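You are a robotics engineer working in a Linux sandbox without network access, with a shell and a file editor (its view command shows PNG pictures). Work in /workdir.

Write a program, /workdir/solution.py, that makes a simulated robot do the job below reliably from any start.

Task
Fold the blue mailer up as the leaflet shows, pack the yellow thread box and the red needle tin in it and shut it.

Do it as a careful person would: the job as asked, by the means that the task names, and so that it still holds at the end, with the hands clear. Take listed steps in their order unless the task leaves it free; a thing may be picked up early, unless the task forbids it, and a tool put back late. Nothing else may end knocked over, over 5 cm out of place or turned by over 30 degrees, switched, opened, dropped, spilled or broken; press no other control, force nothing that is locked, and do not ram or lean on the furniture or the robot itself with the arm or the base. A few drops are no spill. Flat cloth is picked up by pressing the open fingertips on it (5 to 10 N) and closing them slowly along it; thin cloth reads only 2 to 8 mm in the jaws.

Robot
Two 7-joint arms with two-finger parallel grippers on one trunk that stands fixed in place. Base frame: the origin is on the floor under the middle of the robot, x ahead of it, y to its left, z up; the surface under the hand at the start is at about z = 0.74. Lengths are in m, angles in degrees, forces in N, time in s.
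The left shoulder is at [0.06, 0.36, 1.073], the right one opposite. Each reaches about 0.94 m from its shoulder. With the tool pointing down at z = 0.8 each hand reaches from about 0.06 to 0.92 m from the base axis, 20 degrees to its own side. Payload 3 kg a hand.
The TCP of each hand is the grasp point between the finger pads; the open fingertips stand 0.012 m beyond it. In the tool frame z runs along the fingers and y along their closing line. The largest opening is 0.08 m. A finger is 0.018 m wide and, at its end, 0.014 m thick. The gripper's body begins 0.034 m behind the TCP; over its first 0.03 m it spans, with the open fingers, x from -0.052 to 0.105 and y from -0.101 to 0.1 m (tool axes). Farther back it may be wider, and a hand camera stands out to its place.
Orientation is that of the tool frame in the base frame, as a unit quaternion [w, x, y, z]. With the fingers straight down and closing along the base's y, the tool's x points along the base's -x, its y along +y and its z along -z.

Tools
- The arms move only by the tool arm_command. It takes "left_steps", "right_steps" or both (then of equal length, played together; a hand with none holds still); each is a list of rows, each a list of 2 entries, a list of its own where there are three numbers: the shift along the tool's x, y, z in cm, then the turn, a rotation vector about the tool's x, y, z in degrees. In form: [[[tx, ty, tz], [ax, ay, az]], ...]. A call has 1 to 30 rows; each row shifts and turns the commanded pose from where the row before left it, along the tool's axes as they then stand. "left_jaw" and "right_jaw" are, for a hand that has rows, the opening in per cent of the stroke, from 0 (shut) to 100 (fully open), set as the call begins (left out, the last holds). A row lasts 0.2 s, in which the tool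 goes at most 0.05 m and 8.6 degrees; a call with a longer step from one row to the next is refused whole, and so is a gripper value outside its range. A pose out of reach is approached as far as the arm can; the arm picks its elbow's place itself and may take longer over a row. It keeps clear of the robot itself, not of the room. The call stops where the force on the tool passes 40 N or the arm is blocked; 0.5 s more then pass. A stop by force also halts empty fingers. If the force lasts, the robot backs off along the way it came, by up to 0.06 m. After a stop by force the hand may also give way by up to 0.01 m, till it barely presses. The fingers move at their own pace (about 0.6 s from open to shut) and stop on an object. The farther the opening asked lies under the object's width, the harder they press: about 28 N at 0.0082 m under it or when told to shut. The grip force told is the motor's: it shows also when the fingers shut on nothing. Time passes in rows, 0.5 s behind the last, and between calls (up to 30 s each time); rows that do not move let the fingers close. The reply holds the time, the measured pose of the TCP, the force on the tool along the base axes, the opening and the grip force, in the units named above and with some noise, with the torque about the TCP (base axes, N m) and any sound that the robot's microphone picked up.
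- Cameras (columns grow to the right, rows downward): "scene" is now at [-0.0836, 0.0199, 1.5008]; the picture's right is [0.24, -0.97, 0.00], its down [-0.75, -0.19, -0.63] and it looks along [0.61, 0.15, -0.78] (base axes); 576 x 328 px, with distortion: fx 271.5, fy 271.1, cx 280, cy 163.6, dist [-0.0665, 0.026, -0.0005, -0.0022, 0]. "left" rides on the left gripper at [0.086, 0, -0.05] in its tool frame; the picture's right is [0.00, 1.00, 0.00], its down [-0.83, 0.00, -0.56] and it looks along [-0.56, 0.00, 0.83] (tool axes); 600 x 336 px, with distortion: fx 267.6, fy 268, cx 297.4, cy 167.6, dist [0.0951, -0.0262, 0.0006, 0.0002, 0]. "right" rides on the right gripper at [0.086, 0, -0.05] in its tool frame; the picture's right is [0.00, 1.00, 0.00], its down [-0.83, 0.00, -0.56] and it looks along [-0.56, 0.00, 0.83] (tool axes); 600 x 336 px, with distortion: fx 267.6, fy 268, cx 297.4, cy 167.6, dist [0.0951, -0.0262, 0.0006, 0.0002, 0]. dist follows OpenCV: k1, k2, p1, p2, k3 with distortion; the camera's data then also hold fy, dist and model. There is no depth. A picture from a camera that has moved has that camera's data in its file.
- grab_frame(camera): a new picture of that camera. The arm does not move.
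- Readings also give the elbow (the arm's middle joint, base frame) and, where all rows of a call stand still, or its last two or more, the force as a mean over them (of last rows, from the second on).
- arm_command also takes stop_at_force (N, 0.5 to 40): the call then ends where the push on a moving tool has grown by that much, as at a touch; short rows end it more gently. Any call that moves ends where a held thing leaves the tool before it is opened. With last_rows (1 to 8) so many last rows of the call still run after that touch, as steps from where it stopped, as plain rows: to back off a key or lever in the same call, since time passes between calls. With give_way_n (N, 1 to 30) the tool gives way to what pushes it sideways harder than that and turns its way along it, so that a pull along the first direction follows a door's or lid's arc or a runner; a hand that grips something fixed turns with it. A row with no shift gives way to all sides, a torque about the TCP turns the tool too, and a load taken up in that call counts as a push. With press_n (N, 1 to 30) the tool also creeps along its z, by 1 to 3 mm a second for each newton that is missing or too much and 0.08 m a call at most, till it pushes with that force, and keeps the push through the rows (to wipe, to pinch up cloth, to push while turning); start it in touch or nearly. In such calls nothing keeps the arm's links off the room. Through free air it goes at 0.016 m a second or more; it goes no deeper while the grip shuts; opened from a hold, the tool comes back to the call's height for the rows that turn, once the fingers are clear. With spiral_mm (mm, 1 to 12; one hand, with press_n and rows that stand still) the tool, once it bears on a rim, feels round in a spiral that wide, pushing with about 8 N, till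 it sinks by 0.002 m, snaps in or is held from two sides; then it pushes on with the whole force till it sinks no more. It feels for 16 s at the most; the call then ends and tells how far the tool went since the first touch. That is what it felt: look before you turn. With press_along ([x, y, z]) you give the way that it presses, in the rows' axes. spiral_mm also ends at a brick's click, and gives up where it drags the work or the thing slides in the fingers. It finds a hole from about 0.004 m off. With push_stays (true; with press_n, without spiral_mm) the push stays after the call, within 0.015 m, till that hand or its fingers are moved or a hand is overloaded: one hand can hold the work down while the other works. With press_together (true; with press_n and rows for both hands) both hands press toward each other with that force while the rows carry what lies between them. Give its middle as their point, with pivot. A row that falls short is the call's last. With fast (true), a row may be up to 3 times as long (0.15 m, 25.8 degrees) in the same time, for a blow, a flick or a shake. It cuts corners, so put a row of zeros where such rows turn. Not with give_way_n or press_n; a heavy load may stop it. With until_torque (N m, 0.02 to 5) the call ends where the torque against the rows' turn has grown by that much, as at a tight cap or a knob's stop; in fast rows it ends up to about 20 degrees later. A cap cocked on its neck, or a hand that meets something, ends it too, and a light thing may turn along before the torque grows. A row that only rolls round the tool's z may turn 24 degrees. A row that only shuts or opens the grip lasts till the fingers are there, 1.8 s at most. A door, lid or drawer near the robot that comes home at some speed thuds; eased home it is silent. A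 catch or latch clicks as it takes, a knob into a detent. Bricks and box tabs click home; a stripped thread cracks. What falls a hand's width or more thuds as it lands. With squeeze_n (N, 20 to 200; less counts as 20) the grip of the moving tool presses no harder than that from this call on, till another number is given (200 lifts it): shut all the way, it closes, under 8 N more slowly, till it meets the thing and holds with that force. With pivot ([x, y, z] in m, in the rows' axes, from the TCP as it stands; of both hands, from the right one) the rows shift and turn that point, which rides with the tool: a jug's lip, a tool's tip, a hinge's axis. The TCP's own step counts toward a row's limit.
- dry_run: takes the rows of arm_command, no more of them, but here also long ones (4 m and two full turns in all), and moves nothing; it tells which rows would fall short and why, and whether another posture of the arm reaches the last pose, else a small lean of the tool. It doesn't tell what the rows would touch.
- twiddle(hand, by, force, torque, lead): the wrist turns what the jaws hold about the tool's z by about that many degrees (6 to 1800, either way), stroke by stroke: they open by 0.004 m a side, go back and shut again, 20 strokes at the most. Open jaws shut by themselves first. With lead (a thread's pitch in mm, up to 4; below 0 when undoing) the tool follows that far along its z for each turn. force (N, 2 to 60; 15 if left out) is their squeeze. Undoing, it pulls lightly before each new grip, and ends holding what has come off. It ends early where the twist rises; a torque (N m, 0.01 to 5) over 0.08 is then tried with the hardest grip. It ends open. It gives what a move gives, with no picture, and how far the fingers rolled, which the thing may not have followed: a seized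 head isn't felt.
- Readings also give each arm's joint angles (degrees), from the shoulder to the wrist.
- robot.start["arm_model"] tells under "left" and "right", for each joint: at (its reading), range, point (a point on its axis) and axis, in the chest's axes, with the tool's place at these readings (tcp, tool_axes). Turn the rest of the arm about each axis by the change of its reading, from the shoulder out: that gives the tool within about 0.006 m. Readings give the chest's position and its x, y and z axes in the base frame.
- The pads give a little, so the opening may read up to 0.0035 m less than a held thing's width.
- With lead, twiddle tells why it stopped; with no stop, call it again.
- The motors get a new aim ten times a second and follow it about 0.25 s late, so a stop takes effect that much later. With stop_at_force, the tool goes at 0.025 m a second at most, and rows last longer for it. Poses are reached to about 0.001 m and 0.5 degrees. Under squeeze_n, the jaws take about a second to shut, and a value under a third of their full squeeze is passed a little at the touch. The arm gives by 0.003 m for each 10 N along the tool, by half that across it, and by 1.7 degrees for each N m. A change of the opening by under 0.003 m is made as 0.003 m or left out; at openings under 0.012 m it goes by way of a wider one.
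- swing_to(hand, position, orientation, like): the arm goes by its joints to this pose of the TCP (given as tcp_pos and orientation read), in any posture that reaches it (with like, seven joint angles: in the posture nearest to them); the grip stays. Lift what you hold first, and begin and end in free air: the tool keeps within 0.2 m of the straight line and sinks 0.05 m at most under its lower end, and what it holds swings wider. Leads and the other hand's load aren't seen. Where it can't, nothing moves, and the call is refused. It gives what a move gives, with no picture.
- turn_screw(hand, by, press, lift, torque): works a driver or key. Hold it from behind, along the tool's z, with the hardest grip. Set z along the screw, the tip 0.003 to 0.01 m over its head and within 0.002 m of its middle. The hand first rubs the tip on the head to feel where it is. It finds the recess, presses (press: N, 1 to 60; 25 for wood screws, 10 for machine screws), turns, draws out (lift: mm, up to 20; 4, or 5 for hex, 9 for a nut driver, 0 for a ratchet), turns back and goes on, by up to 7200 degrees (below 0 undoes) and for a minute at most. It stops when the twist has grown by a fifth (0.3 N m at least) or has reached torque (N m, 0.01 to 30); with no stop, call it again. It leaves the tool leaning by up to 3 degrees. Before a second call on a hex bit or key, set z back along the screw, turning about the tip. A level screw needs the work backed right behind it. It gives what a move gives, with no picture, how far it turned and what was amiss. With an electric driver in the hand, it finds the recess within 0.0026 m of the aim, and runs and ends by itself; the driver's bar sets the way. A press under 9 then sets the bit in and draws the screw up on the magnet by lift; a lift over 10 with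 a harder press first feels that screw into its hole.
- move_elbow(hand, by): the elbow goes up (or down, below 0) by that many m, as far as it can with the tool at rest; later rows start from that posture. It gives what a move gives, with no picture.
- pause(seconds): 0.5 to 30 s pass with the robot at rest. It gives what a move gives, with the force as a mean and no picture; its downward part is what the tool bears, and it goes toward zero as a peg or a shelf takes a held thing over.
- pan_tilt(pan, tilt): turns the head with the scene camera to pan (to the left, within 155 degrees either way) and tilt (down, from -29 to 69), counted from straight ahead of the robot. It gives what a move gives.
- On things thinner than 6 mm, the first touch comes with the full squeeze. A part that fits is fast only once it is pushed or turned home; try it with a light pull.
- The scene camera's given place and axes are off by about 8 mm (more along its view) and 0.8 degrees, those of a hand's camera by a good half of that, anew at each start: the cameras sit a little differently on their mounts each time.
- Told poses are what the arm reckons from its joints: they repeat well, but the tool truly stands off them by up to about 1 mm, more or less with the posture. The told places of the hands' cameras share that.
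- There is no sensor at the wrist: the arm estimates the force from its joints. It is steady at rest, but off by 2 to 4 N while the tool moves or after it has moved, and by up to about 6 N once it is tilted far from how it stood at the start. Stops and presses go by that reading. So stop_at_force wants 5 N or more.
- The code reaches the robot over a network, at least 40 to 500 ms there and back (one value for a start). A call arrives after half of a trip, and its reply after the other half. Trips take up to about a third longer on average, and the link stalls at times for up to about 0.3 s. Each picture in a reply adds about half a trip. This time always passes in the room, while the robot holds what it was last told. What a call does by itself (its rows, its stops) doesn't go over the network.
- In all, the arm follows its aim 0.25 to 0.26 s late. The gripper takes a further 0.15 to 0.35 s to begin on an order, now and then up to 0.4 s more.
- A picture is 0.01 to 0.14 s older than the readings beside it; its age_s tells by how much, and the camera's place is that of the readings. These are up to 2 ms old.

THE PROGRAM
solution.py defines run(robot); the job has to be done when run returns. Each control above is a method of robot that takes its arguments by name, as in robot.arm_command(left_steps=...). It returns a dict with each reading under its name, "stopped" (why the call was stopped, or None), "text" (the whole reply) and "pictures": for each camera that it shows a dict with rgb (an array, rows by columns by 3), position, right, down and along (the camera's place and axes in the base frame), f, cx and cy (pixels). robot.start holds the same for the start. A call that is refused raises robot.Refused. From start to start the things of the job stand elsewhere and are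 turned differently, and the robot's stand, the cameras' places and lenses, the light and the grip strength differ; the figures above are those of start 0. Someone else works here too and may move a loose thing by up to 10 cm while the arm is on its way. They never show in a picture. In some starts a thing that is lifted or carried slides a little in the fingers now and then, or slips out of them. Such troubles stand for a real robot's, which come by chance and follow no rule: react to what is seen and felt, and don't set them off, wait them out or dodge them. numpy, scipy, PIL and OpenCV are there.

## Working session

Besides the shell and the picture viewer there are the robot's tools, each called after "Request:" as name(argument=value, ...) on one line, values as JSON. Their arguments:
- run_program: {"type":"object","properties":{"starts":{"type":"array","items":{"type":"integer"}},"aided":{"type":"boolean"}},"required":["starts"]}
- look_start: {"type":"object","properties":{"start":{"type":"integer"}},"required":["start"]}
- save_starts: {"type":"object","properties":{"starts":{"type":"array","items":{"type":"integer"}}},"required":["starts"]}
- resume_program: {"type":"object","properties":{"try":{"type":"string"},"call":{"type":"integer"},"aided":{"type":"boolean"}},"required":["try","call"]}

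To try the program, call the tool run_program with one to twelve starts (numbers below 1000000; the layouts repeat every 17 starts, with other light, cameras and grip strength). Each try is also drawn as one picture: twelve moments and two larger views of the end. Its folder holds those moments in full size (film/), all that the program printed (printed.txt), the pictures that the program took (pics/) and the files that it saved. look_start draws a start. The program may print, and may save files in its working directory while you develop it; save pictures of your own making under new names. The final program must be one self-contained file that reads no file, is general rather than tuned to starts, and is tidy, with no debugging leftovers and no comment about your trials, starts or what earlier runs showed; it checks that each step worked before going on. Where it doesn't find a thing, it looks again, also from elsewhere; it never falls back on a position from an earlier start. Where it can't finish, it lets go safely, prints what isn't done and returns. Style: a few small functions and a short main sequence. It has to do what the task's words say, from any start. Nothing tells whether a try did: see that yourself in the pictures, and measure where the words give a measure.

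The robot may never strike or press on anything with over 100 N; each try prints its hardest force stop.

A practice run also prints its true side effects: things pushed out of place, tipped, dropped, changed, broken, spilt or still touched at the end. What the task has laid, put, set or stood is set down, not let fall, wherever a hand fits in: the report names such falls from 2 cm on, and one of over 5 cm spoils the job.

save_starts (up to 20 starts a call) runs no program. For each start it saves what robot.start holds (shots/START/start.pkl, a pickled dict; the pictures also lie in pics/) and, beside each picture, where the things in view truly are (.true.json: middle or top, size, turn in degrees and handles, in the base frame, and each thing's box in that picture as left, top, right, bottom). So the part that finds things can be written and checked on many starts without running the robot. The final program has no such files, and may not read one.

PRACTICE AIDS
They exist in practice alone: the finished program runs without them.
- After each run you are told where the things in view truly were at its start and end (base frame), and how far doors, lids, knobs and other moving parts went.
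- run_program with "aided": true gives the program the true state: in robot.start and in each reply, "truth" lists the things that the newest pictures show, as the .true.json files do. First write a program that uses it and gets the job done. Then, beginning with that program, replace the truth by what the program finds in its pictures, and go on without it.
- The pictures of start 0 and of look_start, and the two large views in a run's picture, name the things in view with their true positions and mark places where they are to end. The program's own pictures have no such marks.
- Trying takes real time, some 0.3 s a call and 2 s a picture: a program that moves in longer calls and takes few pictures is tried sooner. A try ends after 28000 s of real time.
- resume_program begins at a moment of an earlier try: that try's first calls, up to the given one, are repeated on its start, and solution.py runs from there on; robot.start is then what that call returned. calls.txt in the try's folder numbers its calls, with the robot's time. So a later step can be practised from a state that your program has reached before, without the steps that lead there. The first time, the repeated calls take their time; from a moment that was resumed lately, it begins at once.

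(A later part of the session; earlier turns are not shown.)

```bash
cd /workdir && wc -l core.py eyes.py job.py devlog.py && cat job.py
```

```text
  266 core.py
  164 eyes.py
  825 job.py
   72 devlog.py
 1327 total


# ---------------------------------------------------------------- keeping track

class Job:
    """The robot and what it knows of the things on the table."""

    def __init__(self, robot):
        self.robot, self.arms = robot, Arms(robot)
        self.mounts = {camera: np.zeros(6) for camera in CAMERAS}
        self.box = self.leaflet = self.tray = None
        self.folds, self.items, self.taken = {}, {}, set()

    def views(self, *cameras):
        return [View(self.robot.grab_frame(camera=name)["pictures"][name], self.mounts[name]) for name in cameras or CAMERAS]

    def look(self, *creases, reach=120, turns=(0,)):
        """Finds the mailer anew and reads these creases; returns how far it stood from where it was thought to be."""
        views, last = self.views(), self.box
        guesses = [last] + [search_mailer(views, Frame(last.x, last.y, last.yaw + by), self.folds, reach, 32) for by in turns]
        box = max((fit_mailer(views, guess, self.folds)[0] for guess in guesses), key=lambda box: agreement(views, box, self.folds))
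        free = [name for name in creases if name in ("front", "back", "lid", "tuck")]
        box, folds = fit_mailer(views, box, read_folds(views, box, self.folds, creases), free)
        expect(share_on_edge(views, box, folds) > 0.4, "the mailer can't be made out")
        self.box, self.folds = Frame(box.x, box.y, (box.yaw + 60) % 360 - 60), folds
        return box.distance(last)

    def fold(self, name):
        return self.folds.get(name, 0.0)

    def beside_leaflet(self, x, y, yaw=0.0):
        return Frame(self.leaflet.x + x, self.leaflet.y + y, yaw)

    def watch(self, hand, camera, out=170, height=240, box=None):
        """Takes a hand to where its camera has the mailer in view."""
        pose = (box or self.box).origin + (out * cos(camera), out * sin(camera), height), tool(camera)
        self.arms.fly(hand, [pose], loose=True)

    def left_away(self):
        return self.beside_leaflet(270, 40).pose((0, 0, 300), tool(120))

    def approach(self, hand, pose_at, height, gap):
        """Brings a hand to a pose over the mailer and looks again, till the mailer has stayed where it was."""
        for _ in range(4):
            self.arms.travel(hand, pose_at(self.box), height, gap)
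            if self.look() < 8:
                return
        raise Trouble("the mailer doesn't stay put")

    def lower(self, hand, pose):
        expect(not self.arms.feel(hand, pose, force=10, step=5), f"something is in the {hand} hand's way")

    def hold_down(self, hand, u, v, axes, gap=80, force=20):
        """Presses a panel that lies on the table with the open fingertips."""
        self.approach(hand, lambda box: box.pose((u, v, 100), axes), 110, gap)
        self.arms.go(hand, [self.box.pose((u, v, 12), axes)])
        self.arms.feel(hand, self.box.pose((u, v, 1), axes), step=1.0)
        self.arms.press(hand, [self.arms.aim[hand]] * 7, force, push_stays=True)

    def hold_blank(self, u, v, gap):
        """The left hand holds the blank down, leaning toward its shoulder as far as the leaflet leaves room for the wrist."""
        room = (self.box.world((u, v, 0))[0] - self.leaflet.x - 200) / 90
        toward = np.clip(90 + np.degrees(np.arcsin(np.clip(room, -1, 0.7))) - self.box.yaw, 70, 135)
        self.hold_down("left", u, v, tool(toward, 24), gap)

    def carry(self, grasp_at, *goals):
        """The right hand slides the mailer over the table by what it holds."""
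        places = [self.box]
        for goal in goals:
            start, count = places[-1], max(abs(goal.yaw - places[-1].yaw) / 7, goal.distance(places[-1]) / 20)
            places += [Frame(*p) for p in np.linspace((start.x, start.y, start.yaw), (goal.x, goal.y, goal.yaw), 2 + int(count))[1:]]
        try:
            self.arms.go("right", [grasp_at(place) for place in places], step=30, holding=True)
        finally:
            tip, axes = self.arms.measured("right")
            self.box = min(places, key=lambda p: np.linalg.norm(grasp_at(p)[0] - tip) + 60 * np.linalg.norm(grasp_at(p)[1] - axes))
        expect(self.arms.gap("right") > 1.2, "the mailer slipped out of the fingers")


def survey(job):
    """Finds the blank and the leaflet, and learns from the blank how the cameras sit on their mounts."""
    for pan in (None, 0, -20, 20):
        if pan is not None:
            job.robot.pan_tilt(pan=pan, tilt=48)
        scene = job.views("scene")
        box, _ = fit_mailer(scene, search_mailer(scene, Frame(620, -150), {}, 320, 56), {})
        if share_on_edge(scene, box, {}) > 0.4 and find_leaflet(scene[0], Frame(box.x - 200, box.y + 300)):
            break
    else:
        raise Trouble("the mailer and its leaflet are not in sight")
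    views = []
    for left, right in (((90, 230, 300), (190, 110, 270)), ((70, 170, 270), (280, 170, 270))):
        job.watch("right", *right, box.shifted(-60))
        job.watch("left", *left, box.shifted(-60))
        views += job.views()
    box, _ = fit_mailer(views, box, {}, mounts=list(job.mounts.values()))
    expect(min(share_on_edge(views[i::3], box, {}) for i in (1, 2)) > 0.75, "the views of the blank disagree")
    job.box, job.leaflet = box, find_leaflet(scene[0], Frame(box.x - 200, box.y + 300))
    expect(job.leaflet, "the leaflet is not in sight")


def spot_items(job, near, reach, least=0.85):
    """Notes where the items in the left camera's view lie, and returns those."""
    view, = job.views("left")
    seen = {item: place for item in ITEMS if (place := find_item(view, item, near, reach, least))}
    job.items.update(seen)
    return seen


def seek(job, item):
    """Looks for an item with the left camera: where it was last, then all over that side of the table."""
    tray = job.tray or job.beside_leaflet(240, 50)
    last = job.items.get(item, tray)
    spots = [(last.x, min(last.y, tray.y + 40) + 30, 90), (tray.x - 40, tray.y, 180), (tray.x, tray.y - 100, 90)]
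    for x, y, camera in spots:
        job.arms.travel("left", Frame(x, y).pose((0, 0, 220), tool(camera)), 220, gap=80)
        if item in spot_items(job, last, 350):
            return job.items[item]
    raise Trouble(f"the {item.name} is not in sight")


def find_items(job):
    job.tray = Frame(*np.mean([seek(job, item).origin[:2] for item in ITEMS], axis=0))


# ---------------------------------------------------------------- front and back walls

def on_face(r, angle):
    """(outward, up) of a point on the outer face of a panel that stands at this angle."""
    return r * cos(angle) + CARD / 2 * sin(angle), r * sin(angle) + CARD / 2 * (1 - cos(angle))


class FrontCrease:
    """Poses of the shut right fingers in the plane across the front crease: r outward from it, z up."""

    def __init__(self, job, v):
        self.arms, self.box, self.point = job.arms, job.box, np.array([WALL, v, 0.0])

    def at(self, r, z, lean=0.0):
        """The pose that puts the fingertips' inner corner at (r, z)."""
        axes = turn((0, 1, 0), lean) @ turn((1, 0, 0), 3) @ tool(270)
        return self.box.pose(self.point + (r + THICK * cos(lean), 0, z - THICK * sin(lean)), axes)

    def kick_up(self):
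        """Lifts the flat wall by friction on its edge, far enough that it stays off the table."""
        arms = self.arms
        arms.travel("right", self.at(70, 7), 60, gap=0)
        if arms.feel("right", self.at(70, -3)):
            self.point[2] = arms.height("right")
        if arms.feel("right", self.at(55, -0.5), force=7):
            self.point[0] += (arms.measured("right")[0] - self.at(62, 0)[0]) @ self.box.axes[:, 0]
        arms.go("right", [self.at(57, -1)], step=2)
        arms.go("right", [self.at(61 * cos(a) - 4.5, 61 * sin(a) - 1) for a in sweep(0, 48, 4)], step=6)
        arms.go("right", [self.at(66, 47), self.at(66, 9, 3)], step=20)

    def get_behind(self):
        self.arms.travel("right", self.at(70, 85), 85, gap=0)
        self.arms.go("right", [self.at(70, 10, 3)], step=20)

    def push_over(self, angle):
        """Takes the wall, which stands a little off the table, on the fingers' side and pushes it round."""
        way = [self.at(r, z, lean) for r, z, lean in ((56, 10, 5), (50, 22, 8), (41, 32, 11), (22, 44, 8))]
        self.arms.go("right", way + [self.at(*on_face(50, a)) for a in sweep(90, angle)], step=7)


def on_wall(box, swing=0.0):
    """The right hand on the front wall while the base is swung up about the back crease and kept from skidding."""
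    lean, load = np.clip(swing - 100, 0, 30), np.interp(swing, (92, 105, 130), (0, 2.2, 0))
    tip = (-WALL + 2 * WALL * cos(swing) - 31 * sin(lean), -55, CARD / 2 + 2 * WALL * sin(swing) + 31 * cos(lean) - load)
    return box.pose(tip, tool(270, lean, 180))


def off_leaflet(job, place):
    """The place, shifted as far to the right as keeps the flat blank off the leaflet's foot."""
    outline = Frame(place.x, place.y, job.box.yaw).world([(u, v, 0) for points in BORDERS.values() for u, v in points])
    reach = max((y for x, y, _ in job.leaflet.local(outline) if x < 110), default=-228)
    return Frame(place.x, place.y - max(0, reach + 228))


def bring_near(job):
    """Drags the blank, with the fingertips pressed on it, clear of the far edge and into both hands' reach."""
    best = Frame(min(672, job.leaflet.x + 275), job.leaflet.y - 392)
    for _ in range(4):
        goal = off_leaflet(job, best)
        if job.leaflet.x + 215 < job.box.x < best.x + 22 and goal.y - 32 < job.box.y < best.y + 32:
            return
        job.hold_down("right", -65, -10, tool(270, 5), force=12)
        dx, dy, _ = 1.35 * (goal.origin - job.box.origin)
        job.arms.press("right", [job.arms.shifted("right", by) for by in ((0, min(dy, 0), 0), (dx, dy, 0))], 12, step=6)
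        job.arms.lift_off("right", (0, 0, 30))
        job.box = Frame(goal.x, goal.y, job.box.yaw)
        job.watch("right", 280)
        job.look()


def take_front_wall(job):
    """The left hand holds the base down; the right one raises the front wall and grips it."""
    arms = job.arms
    job.hold_blank(-64, 66, 80)
    expect(job.look() < 15, "the blank has moved")
    crease = FrontCrease(job, -28)
    crease.kick_up() if job.fold("front") < 20 else crease.get_behind()
    crease.push_over(108)
    job.folds["front"] = 52
    arms.go("right", [crease.at(20, 62), crease.at(36, 80)], step=20)
    tip, axes = on_wall(job.box)
    arms.go("right", [(tip + job.box.axes @ (27, 0, up), axes) for up in (50, 50, 50, -13)], gap=48)
    arms.go("right", [(tip + job.box.axes @ (out, 0, up), axes) for out, up in ((16, -12), (7, -6), (0, -1))], step=5)
    expect(arms.grip("right", 0) > 1.2, "the front wall did not come up")
    job.folds["front"] = 90
    arms.lift_off("left", (0, 0, 45))
    arms.go("left", [arms.shifted("left", job.box.axes @ (20, 60, 65)), job.left_away()])


def raise_walls(job):
    """Raises the front wall, then creases the back wall by swinging the base over the lid and back."""
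    arms, leaflet = job.arms, job.leaflet
    if job.fold("back") > 55:
        return
    bring_near(job)
    take_front_wall(job)
    job.carry(on_wall, Frame(max(745, leaflet.x + 350), leaflet.y - 390))
    job.hold_blank(-206, 50, 60)
    box = job.box
    arms.go("right", [on_wall(box, a) for a in sweep(0, 105)], step=12, holding=True)
    arms.lift_off("left", box.axes @ (-5, 10, 45))
    arms.go("left", [arms.shifted("left", (0, 30, 70)), box.pose((-150, 270, 310), tool(100)), job.left_away()])
    arms.go("right", [on_wall(box, a) for a in sweep(105, 141)], step=8, holding=True)
    job.robot.pause(seconds=15)
    job.folds.update(front=38, back=69)
    arms.go("right", [on_wall(box, a) for a in sweep(141, 0)], step=14, holding=True)
    job.carry(on_wall, Frame(min(leaflet.x + 215, 628), leaflet.y - 375))
    arms.grip("right", 70)
    arms.go("right", [arms.at_height("right", 100)])
    job.watch("right", 285)
    job.look("back", "front")
    expect(job.fold("back") > 55, "the back wall does not stand")


def overfold_front(job):
    """Presses the front wall far over, so that it afterwards stands upright by itself."""
    arms = job.arms
    job.hold_down("left", 15, 195, tool(90, 20), gap=56)
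    expect(job.look() < 15, "the mailer has moved")
    crease = FrontCrease(job, 45)
    crease.get_behind()
    crease.push_over(153)
    job.robot.pause(seconds=15)
    arms.go("right", [crease.at(*on_face(50, 120)), crease.at(10, 60), crease.at(30, 90)], step=30)
    job.folds.update({"front": 87, ("front ear", 1): -8, ("front ear", -1): -8})
    job.watch("right", 295)
    arms.lift_off("left", (0, 0, 45))
    job.look("front", "back")
    expect(job.fold("front") > 78, "the front wall does not stand")


# ---------------------------------------------------------------- side walls

def on_front(box, side, up=0.0):
    """The left hand on the front wall, at the end away from the side that is worked on."""
    v, z, lean = (78, 36, 26) if side < 0 else (62, 33, 22)
    return box.pose((WALL, -side * (v + 0.4 * up), z + up), tool(-side * 90, lean))


def fork(box, side, u, w, z, lean=58):
    """The right hand reaching in from beside the box; w counts outward from the walls' ends."""
    return box.pose((u, side * (SIDE + w), z), tool(-side * 90, lean, side * 90))


def on_side(box, side, w=0.0, z=30.0, lean=14.0, u=38.0):
    """A hand astride a side wall."""
    return box.pose((u, side * (SIDE + w), z), tool(0, lean))


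def over_rim(box, side, z=30.0, tilt=0.0):
    """The right hand upright on a side wall, or tilted in toward the box."""
    return box.pose((38, side * (SIDE + HALF * sin(tilt)), z), turn((1, 0, 0), side * tilt) @ tool(0))


def hold_front(job, side):
    job.approach("left", lambda box: on_front(box, side, 60), 150, 50)
    if side > 0:
        job.arms.left_elbow_out(44)
    job.lower("left", on_front(job.box, side))
    expect(1.2 < job.arms.grip("left", 0) < 5.5, "the left hand missed the front wall")
    job.folds["front"] = 90
    job.look("back")


def fold_ear(job, side, end):
    """One finger of the open right hand pushes in the ear of the front (1) or the back (-1) wall."""
    slope = 0 if end > 0 else 1 / np.tan(np.radians(job.fold("back")))
    first, gap = (-25, 80) if end > 0 else (-14, 56 + 31 * slope)

    def at(a, out=0.0):
        r, z = np.interp(a, (70, 110, 155), (42, 34, 27)), np.interp(a, (100, 140), (28, 19))
        ear = WALL + (z + 6) * slope - r * sin(a) + CARD / 2 * cos(a)
        finger = end * (ear - np.interp(a, (75, 105), (-THICK / 2, THICK / 2)))
        return fork(job.box, side, finger + (gap + THICK) / 2, r * cos(a) + CARD / 2 * sin(a) + 4.8 + out, z)

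    job.arms.go("right", [at(first, 40), at(first)], gap=gap, step=30)
    job.arms.go("right", [at(a) for a in sweep(first, 152, 8)] + [at(152)] * 10, step=9)
    job.arms.go("right", [at(120), at(100, 80)], step=20)
    job.folds["front ear" if end > 0 else "back ear", side] = 85
< truncated lines 311-474 >
...r u, v, _ in points if abs(u) < 25), default=np.inf) - item.width / 2
    if room > 29:
        return False
    push = side * min(42 - room, 42) * place.axes[:, 1]
    choices = [(item, -push)] + [(other, push)] * int(room > -6)
    dragged, by = min(choices, key=lambda choice: np.linalg.norm(job.items[choice[0]].origin + choice[1] - job.tray.origin))
    place = hover(job, dragged)
    arms.fly("left", [on_item(job, place, 104)] * 3, gap=0)
    expect(arms.feel("left", on_item(job, place, 12), step=4), f"the {dragged.name} is not under the hand")
    arms.press("left", [arms.aim["left"]] * 4 + [arms.shifted("left", by)], 7, step=4)
    arms.lift_off("left", (0, 0, 40))
    job.items[dragged] = Frame(*(place.origin + by)[:2], place.yaw)
    return True


def take_hold(job, item, pose, deep):
    """Lowers the open left hand round an item and, if the fingertips get below a height, closes it gently."""
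    arms = job.arms
    arms.feel("left", pose, force=10, step=4)
    arms.sync("left")
    if arms.height("left") < deep:
        arms.go("left", [arms.shifted("left", (0, 0, 1))] * 8, gap=0, squeeze_n=20)
    return arms.holds(item)


def pick_up(job, item):
    """The left hand takes an item across its width, as deep as it gets."""
    for _ in range(5):
        seek(job, item)
        place = hover(job, item)
        if not make_room(job, item):
            job.arms.fly("left", [on_item(job, place, 104)], gap=item.width + 18)
            if take_hold(job, item, on_item(job, place, 6), item.height - 2):
                return
    raise Trouble(f"the hand does not get hold of the {item.name}")


def put_back(job):
    """Returns an item that the left hand still carries to where it lay beside the box."""
    arms = job.arms
    for item, place in job.items.items():
        if arms.holds(item) and job.box.local(place.origin)[1] < -SIDE:
            if job.box.local(arms.aim["left"][0])[1] > -200:
                arms.travel("left", beside_box(job, -230, 100), 100)
            arms.travel("left", on_item(job, place, 45), 45)
            arms.feel("left", on_item(job, place, 6), step=4)


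def hold_offset(job, item, hang):
    """How far the held item sticks out toward the camera beyond where it should; it hangs so far below the fingertips."""
    hand = Frame(*job.arms.measured("left")[0][:2], job.box.yaw)
    bottom, reaches = job.arms.height("left") - hang, np.arange(15.0, 90)
    view, = job.views("left")
    mask = item_mask(view, item).astype(np.float32)
    covered = np.array([view.sample(mask, hand.world([(u, v, bottom) for v in range(-15, 16, 3)])).mean() for u in reaches])
    return max(reaches[covered > 0.5], default=0) - item.length / 2


def lies_inside(job, item):
    """Looks into the box with the left hand, which comes from beside the box or out of it and ends beside it."""
    job.arms.go("left", [job.box.pose((10, item.v / 2, 150), tool(0, 4))], gap=80, squeeze_n=200)
    seen = spot_items(job, job.box, 75, least=0.6)
    job.arms.go("left", [beside_box(job, -280, 150)])
    return item in seen


def set_down(job, item, u):
    """Lowers an item that is held in the box, toward the back wall so that the tuck has room in front of it."""
    arms, middle, back = job.arms, job.box.shifted(u, item.v), job.box.shifted(u - 8, item.v)
    arms.go("left", [in_box(job, middle, 48)], step=20, holding=True)
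    arms.feel("left", in_box(job, middle, 30), step=5)
    arms.go("left", [in_box(job, back, arms.height("left") + 1)], step=3, holding=True)
    arms.feel("left", in_box(job, back, 9), step=3)
    expect(arms.height("left") < 40, f"the {item.name} does not go into the box")
    arms.go("left", [arms.aim["left"]] * 5, gap=item.width + 9)
    arms.go("left", [in_box(job, back, 45), in_box(job, middle, 90)])


def carry_over(job, item):
    """Takes an item into the box, keeping it low but for a short hop over the wall."""
    arms = job.arms
    pick_up(job, item)
    job.taken.add(item)
    hang = arms.height("left") - 4
    arms.go("left", [arms.at_height("left", 32 + hang), beside_box(job, -230, 32 + hang)], holding=True)
    expect(job.look() < 25, "the box has moved")
    u = -hold_offset(job, item, hang)
    expect(arms.holds(item) and abs(u) < 22, f"the {item.name} does not sit well in the fingers")
    way = [beside_box(job, -170, z + hang) for z in (32, 86)]
    way += [job.box.pose((u, v, z), tool(0, 4)) for v, z in ((-45, 86 + hang), (-30, 80 + hang), (-30, 66), (-30, 48))]
    arms.go("left", way, holding=True)
    set_down(job, item, u)


def put_right(job, item):
    """Lays an item that has fallen into the box in its place, if the fingers get round it."""
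    arms, place = job.arms, job.items[item]
    place = Frame(place.x, place.y, job.box.yaw + np.clip((place.yaw - job.box.yaw + 90) % 180 - 90, -20, 20))
    arms.go("left", [in_box(job, place, 150), in_box(job, place, 90)], gap=item.width + 16)
    if take_hold(job, item, in_box(job, place, 9), 16):
        arms.go("left", [in_box(job, place, 40)], holding=True)
        set_down(job, item, 0)
    else:
        arms.go("left", [in_box(job, place, 90)])


def pack(job, item):
    """Lays an item in the box."""
    if job.box.distance(working_place(job)) > 25:
        move_box(job, working_place(job))
        job.watch("right", 258, 220, 260)
        job.look()
    if item in job.taken:
        job.arms.travel("left", beside_box(job, -280, 150), 150)
    if item in job.taken and lies_inside(job, item):
        put_right(job, item)
    else:
        carry_over(job, item)
    expect(lies_inside(job, item), f"the {item.name} is not in the box")


# ---------------------------------------------------------------- closing

def on_rim(box, side, z=36.0, w=0.0):
    return on_side(box, side, w, z, *((4, 25) if side < 0 else (14, 38)))


def hold_rim(job, hand, side):
    job.approach(hand, lambda box: on_rim(box, side, 85), 130, 40)
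    job.lower(hand, on_rim(job.box, side))
    expect(6 < job.arms.grip(hand, 0) < 13, f"the {hand} hand missed the side wall")


def leave_rim(job, hand, side, out):
    job.arms.grip(hand, 40)
    job.arms.sync(hand)
    job.arms.go(hand, [job.arms.at_height(hand, 90), on_rim(job.box, side, 140, out)])


def fold_wing(job, side):
    """One hand holds the other side wall. A finger pushes the wing round, then the jaws press it onto the lid."""
    arms, (hand, holder), lean = job.arms, HANDS[::-side], 60
    hold_rim(job, holder, -side)

    def reach(u, v):
        return job.box.pose((u, side * v, 135), tool(side * 90, lean))

    def at(a, out=0.0):
        r = np.interp(a, (60, 135), (40, 36))
        finger = -WALL + r * sin(a) - CARD / 2 * cos(a) + np.interp(a, (75, 105), (-THICK / 2, THICK / 2))
        return reach(finger - (56 + THICK) / 2, 87 + r * cos(a) + CARD / 2 * sin(a) + HALF * cos(lean) + out)

    arms.travel(hand, at(-20, 50), 140, gap=56)
    arms.go(hand, [at(-20)], step=30)
    arms.go(hand, [at(a) for a in sweep(-20, 135, 8)], step=9)
    arms.go(hand, [reach(-56, 65)] * 20, gap=14)
    arms.go(hand, [at(135)] * 3 + [at(100), at(95, 90)], gap=56, step=20)
    job.folds["wing", side] = 89
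    job.look(("wing", side))
    expect(job.fold(("wing", side)) > 45, "a wing of the lid stays out")
    job.folds["wing", side] = 89
    if holder == "left":
        leave_rim(job, holder, -side, 130)


def move_box(job, goal):
    """The right hand slides the box by its side wall to a place."""
    job.arms.go("left", [job.beside_leaflet(300, 60).pose((0, 0, 260), tool(180))])
    if job.arms.gap("right") > 19:
        hold_rim(job, "right", 1)
    job.carry(lambda box: on_rim(box, 1), goal)
    leave_rim(job, "right", 1, 30)


def turn_to_close(job):
    """Turns the box so that the right hand has its front and the left hand its back."""
    move_box(job, Frame(min(job.leaflet.x + 280, 700), min(-110, job.leaflet.y - 250), 270))


def along(length, angle, off=0.0):
    """(u, z) along a panel that leans forward by this angle, off outside its middle plane."""
    return np.array([length * sin(angle) - off * cos(angle), length * cos(angle) + off * sin(angle)])


def on_lid(length, lid, off=0.0):
    return (-WALL, RIM) + along(length, lid, off)


def on_tuck(length, lid, tuck, off=0.0):
    return on_lid(LID, lid) + along(length, lid + tuck, off)


def from_front(box, place, lean):
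    """The right hand in the box's middle plane, closing along u."""
    return box.pose((place[0], 0, place[1]), tool(270, lean, 0))


def look_at_lid(job):
    """Reads the tuck and the lid from high up over a front corner of the box."""
    job.arms.go("right", [job.arms.at_height("right", max(280, job.arms.height("right")))], gap=80)
    job.watch("right", 228, 150, 345)
    job.look("tuck", "lid")
    return job.fold("lid"), job.fold("tuck")


def crease_tuck(job):
    """Grips the tuck and bends it against the lid, which leans back so that the table bears the load."""
    arms, first = job.arms, look_at_lid(job)
    expect(first[0] < 25, "the lid does not stand open")
    if first[1] > 48:
        return

    def at(lid, tuck, out=18.0, box=None):
        return from_front(box or job.box, on_tuck(out, lid, tuck), lid + tuck)

    job.approach("right", lambda box: at(*first, 80, box), 280, 80)
    job.lower("right", at(*first))
    expect(1.2 < arms.grip("right", 0) < 5.5, "the right hand missed the tuck")
    arms.go("right", [at(-min(0.6 * tuck, 24), tuck) for tuck in sweep(first[1], 114, 4)], step=8)
    job.robot.pause(seconds=8)
    arms.go("right", [at(lid, 90 - lid) for lid in sweep(-24, 20, 4)], step=10)
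    arms.grip("right", 50)
    job.folds.update(lid=5, tuck=61)
    arms.go("right", [at(20, 70, 75), (at(20, 70, 75)[0] + (0, 0, 90), at(20, 30)[1])], step=25)
    expect(look_at_lid(job)[1] > 48, "the tuck did not take its crease")


def back_up(job):
    """The left hand's open fingers stand against the back wall and square the box up."""
    def at(box, u, z=53):
        return box.pose((u - CARD / 2 - HALF * cos(43), 0, z), tool(180, 43))

    job.approach("left", lambda box: at(box, -120, 120), 150, 80)
    job.arms.left_elbow_out(53)
    job.arms.go("left", [at(job.box, -100), at(job.box, -70)], step=15)
    job.arms.go("left", [at(job.box, -57.5)], step=3)
    job.box = job.box.shifted(1.5)


def ridge(lid):
    """Where two fingertips hold the lid and the bent tuck between them."""
    return np.array([on_lid(LID - 38, lid, CARD / 2), on_tuck(38, lid, 119, CARD / 2)])


RIDGE_GAP = np.linalg.norm(np.subtract(*ridge(0)))


def on_top(box, lid, lean):
    """The right hand with its rear fingertip on the lid."""
    return from_front(box, ridge(lid)[0] + along(RIDGE_GAP / 2, lean + 90), lean)


def tuck_in(job):
    """One finger bends the tuck under while the other brings the lid down over the front wall."""
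    arms, first = job.arms, min(job.fold("lid"), 55) if job.fold("lid") > 25 else 0
    back_up(job)

    def pushing(lid, tuck):
        lean = np.interp(tuck, (45, 80), (22, 0))
        return from_front(job.box, on_tuck(40, max(lid, first), tuck, CARD / 2) + along(35, lean - 90), lean)

    astride = [from_front(job.box, ridge(lid).mean(0), lid - 30.5) for lid in sweep(max(30, first), 68, 4)]
    arms.travel("right", pushing(6, 42), 250, gap=70)
    arms.go("right", [pushing(*folds) for folds in ((10, 62), (15, 78), (21, 92), (27, 106))], step=5)
    arms.go("right", astride[:1] * 2, step=5, gap=RIDGE_GAP)
    arms.go("right", astride, step=7)
    arms.go("right", [on_top(job.box, 71, 29), on_top(job.box, 74, 21)], step=4)
    arms.go("left", [arms.shifted("left", job.box.axes @ (-60, 0, 60))])
    arms.go("right", [on_top(job.box, 78, 10), on_top(job.box, 85, 3)], step=4)


def shut_lid(job):
    """Gets the tuck in behind the front wall and presses the lid home."""
    arms = job.arms
    if job.fold("lid") < 72:
        tuck_in(job)
    else:
        job.approach("right", lambda box: on_top(box, 60, 3), 200, RIDGE_GAP)
    if arms.feel("right", on_top(job.box, 96, 3), force=15):
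        arms.feel("right", on_top(job.box, 96, 3), force=22)
    job.robot.pause(seconds=15)
    job.folds.update(lid=91, tuck=88)
    arms.go("right", [arms.at_height("right", 150)], step=15)
    arms.go("left", [job.left_away()])
    job.watch("right", 315, 150, 220)
    job.robot.pause(seconds=5)
    job.look("lid")
    expect(job.fold("lid") > 86, "the lid does not stay shut")


# ---------------------------------------------------------------- the sequence

def let_go(job):
    """Sets down what the left hand carries, opens both hands and takes them up out of the way."""
    arms = job.arms
    for hand in HANDS:
        try:
            arms.sync(hand)
            if hand == "left":
                put_back(job)
            arms.grip(hand, min(80, max(40, arms.gap(hand) + 10)), loose=True, squeeze_n=200)
            arms.lift_off(hand, -60 * arms.aim[hand][1][:, 2], step=15)
            arms.go(hand, [arms.at_height(hand, max(260, arms.height(hand)))], step=30, loose=True)
        except Trouble as trouble:
            print(f"The {hand} hand could not get clear: {trouble}.")
        arms.sync(hand)


def start_over(job):
    """After a mishap: hands clear, then a fresh look at the mailer."""
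    let_go(job)
    if job.leaflet:
        job.arms.elbow_up("left")
        job.arms.travel("left", job.left_away(), 300)
        job.watch("right", 262, 220, 280)
        job.arms.elbow_up("right")
        job.look(*(["lid"] if job.fold(("inner", -1)) else ["back", "front"]), reach=200, turns=(0, -60, 60))


def attempt(job, step, *arguments):
    """Does a step, starting it over when it goes wrong; tells whether it got done."""
    for tries in range(4):
        try:
            if tries:
                start_over(job)
            step(job, *arguments)
            return True
        except (Trouble, job.robot.Refused) as trouble:
            print(f"{step.__name__}: {trouble}.")
    return False


STEPS = [
    ("finding the mailer", survey),
    ("finding the things to pack", find_items),
    ("raising the front and back walls", raise_walls),
    ("setting the front wall upright", overfold_front),
    ("rolling in the first side wall", roll_wall, -1),
    ("locking the first side wall", lock_wall, -1),
    ("rolling in the second side wall", roll_wall, 1),
    ("locking the second side wall", lock_wall, 1),
    *((f"packing the {item.name}", pack, item) for item in ITEMS),
    ("folding in the first wing", fold_wing, 1),
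    ("folding in the second wing", fold_wing, -1),
    ("turning the box", turn_to_close),
    ("creasing the tuck", crease_tuck),
    ("shutting the lid", shut_lid),
]


def run(robot):
    job = Job(robot)
    for number, (_, step, *arguments) in enumerate(STEPS):
        if not attempt(job, step, *arguments):
            let_go(job)
            print("Not done:", ", ".join(name for name, *_ in STEPS[number:]))
            return
    print("The mailer is folded, packed and shut.")
```

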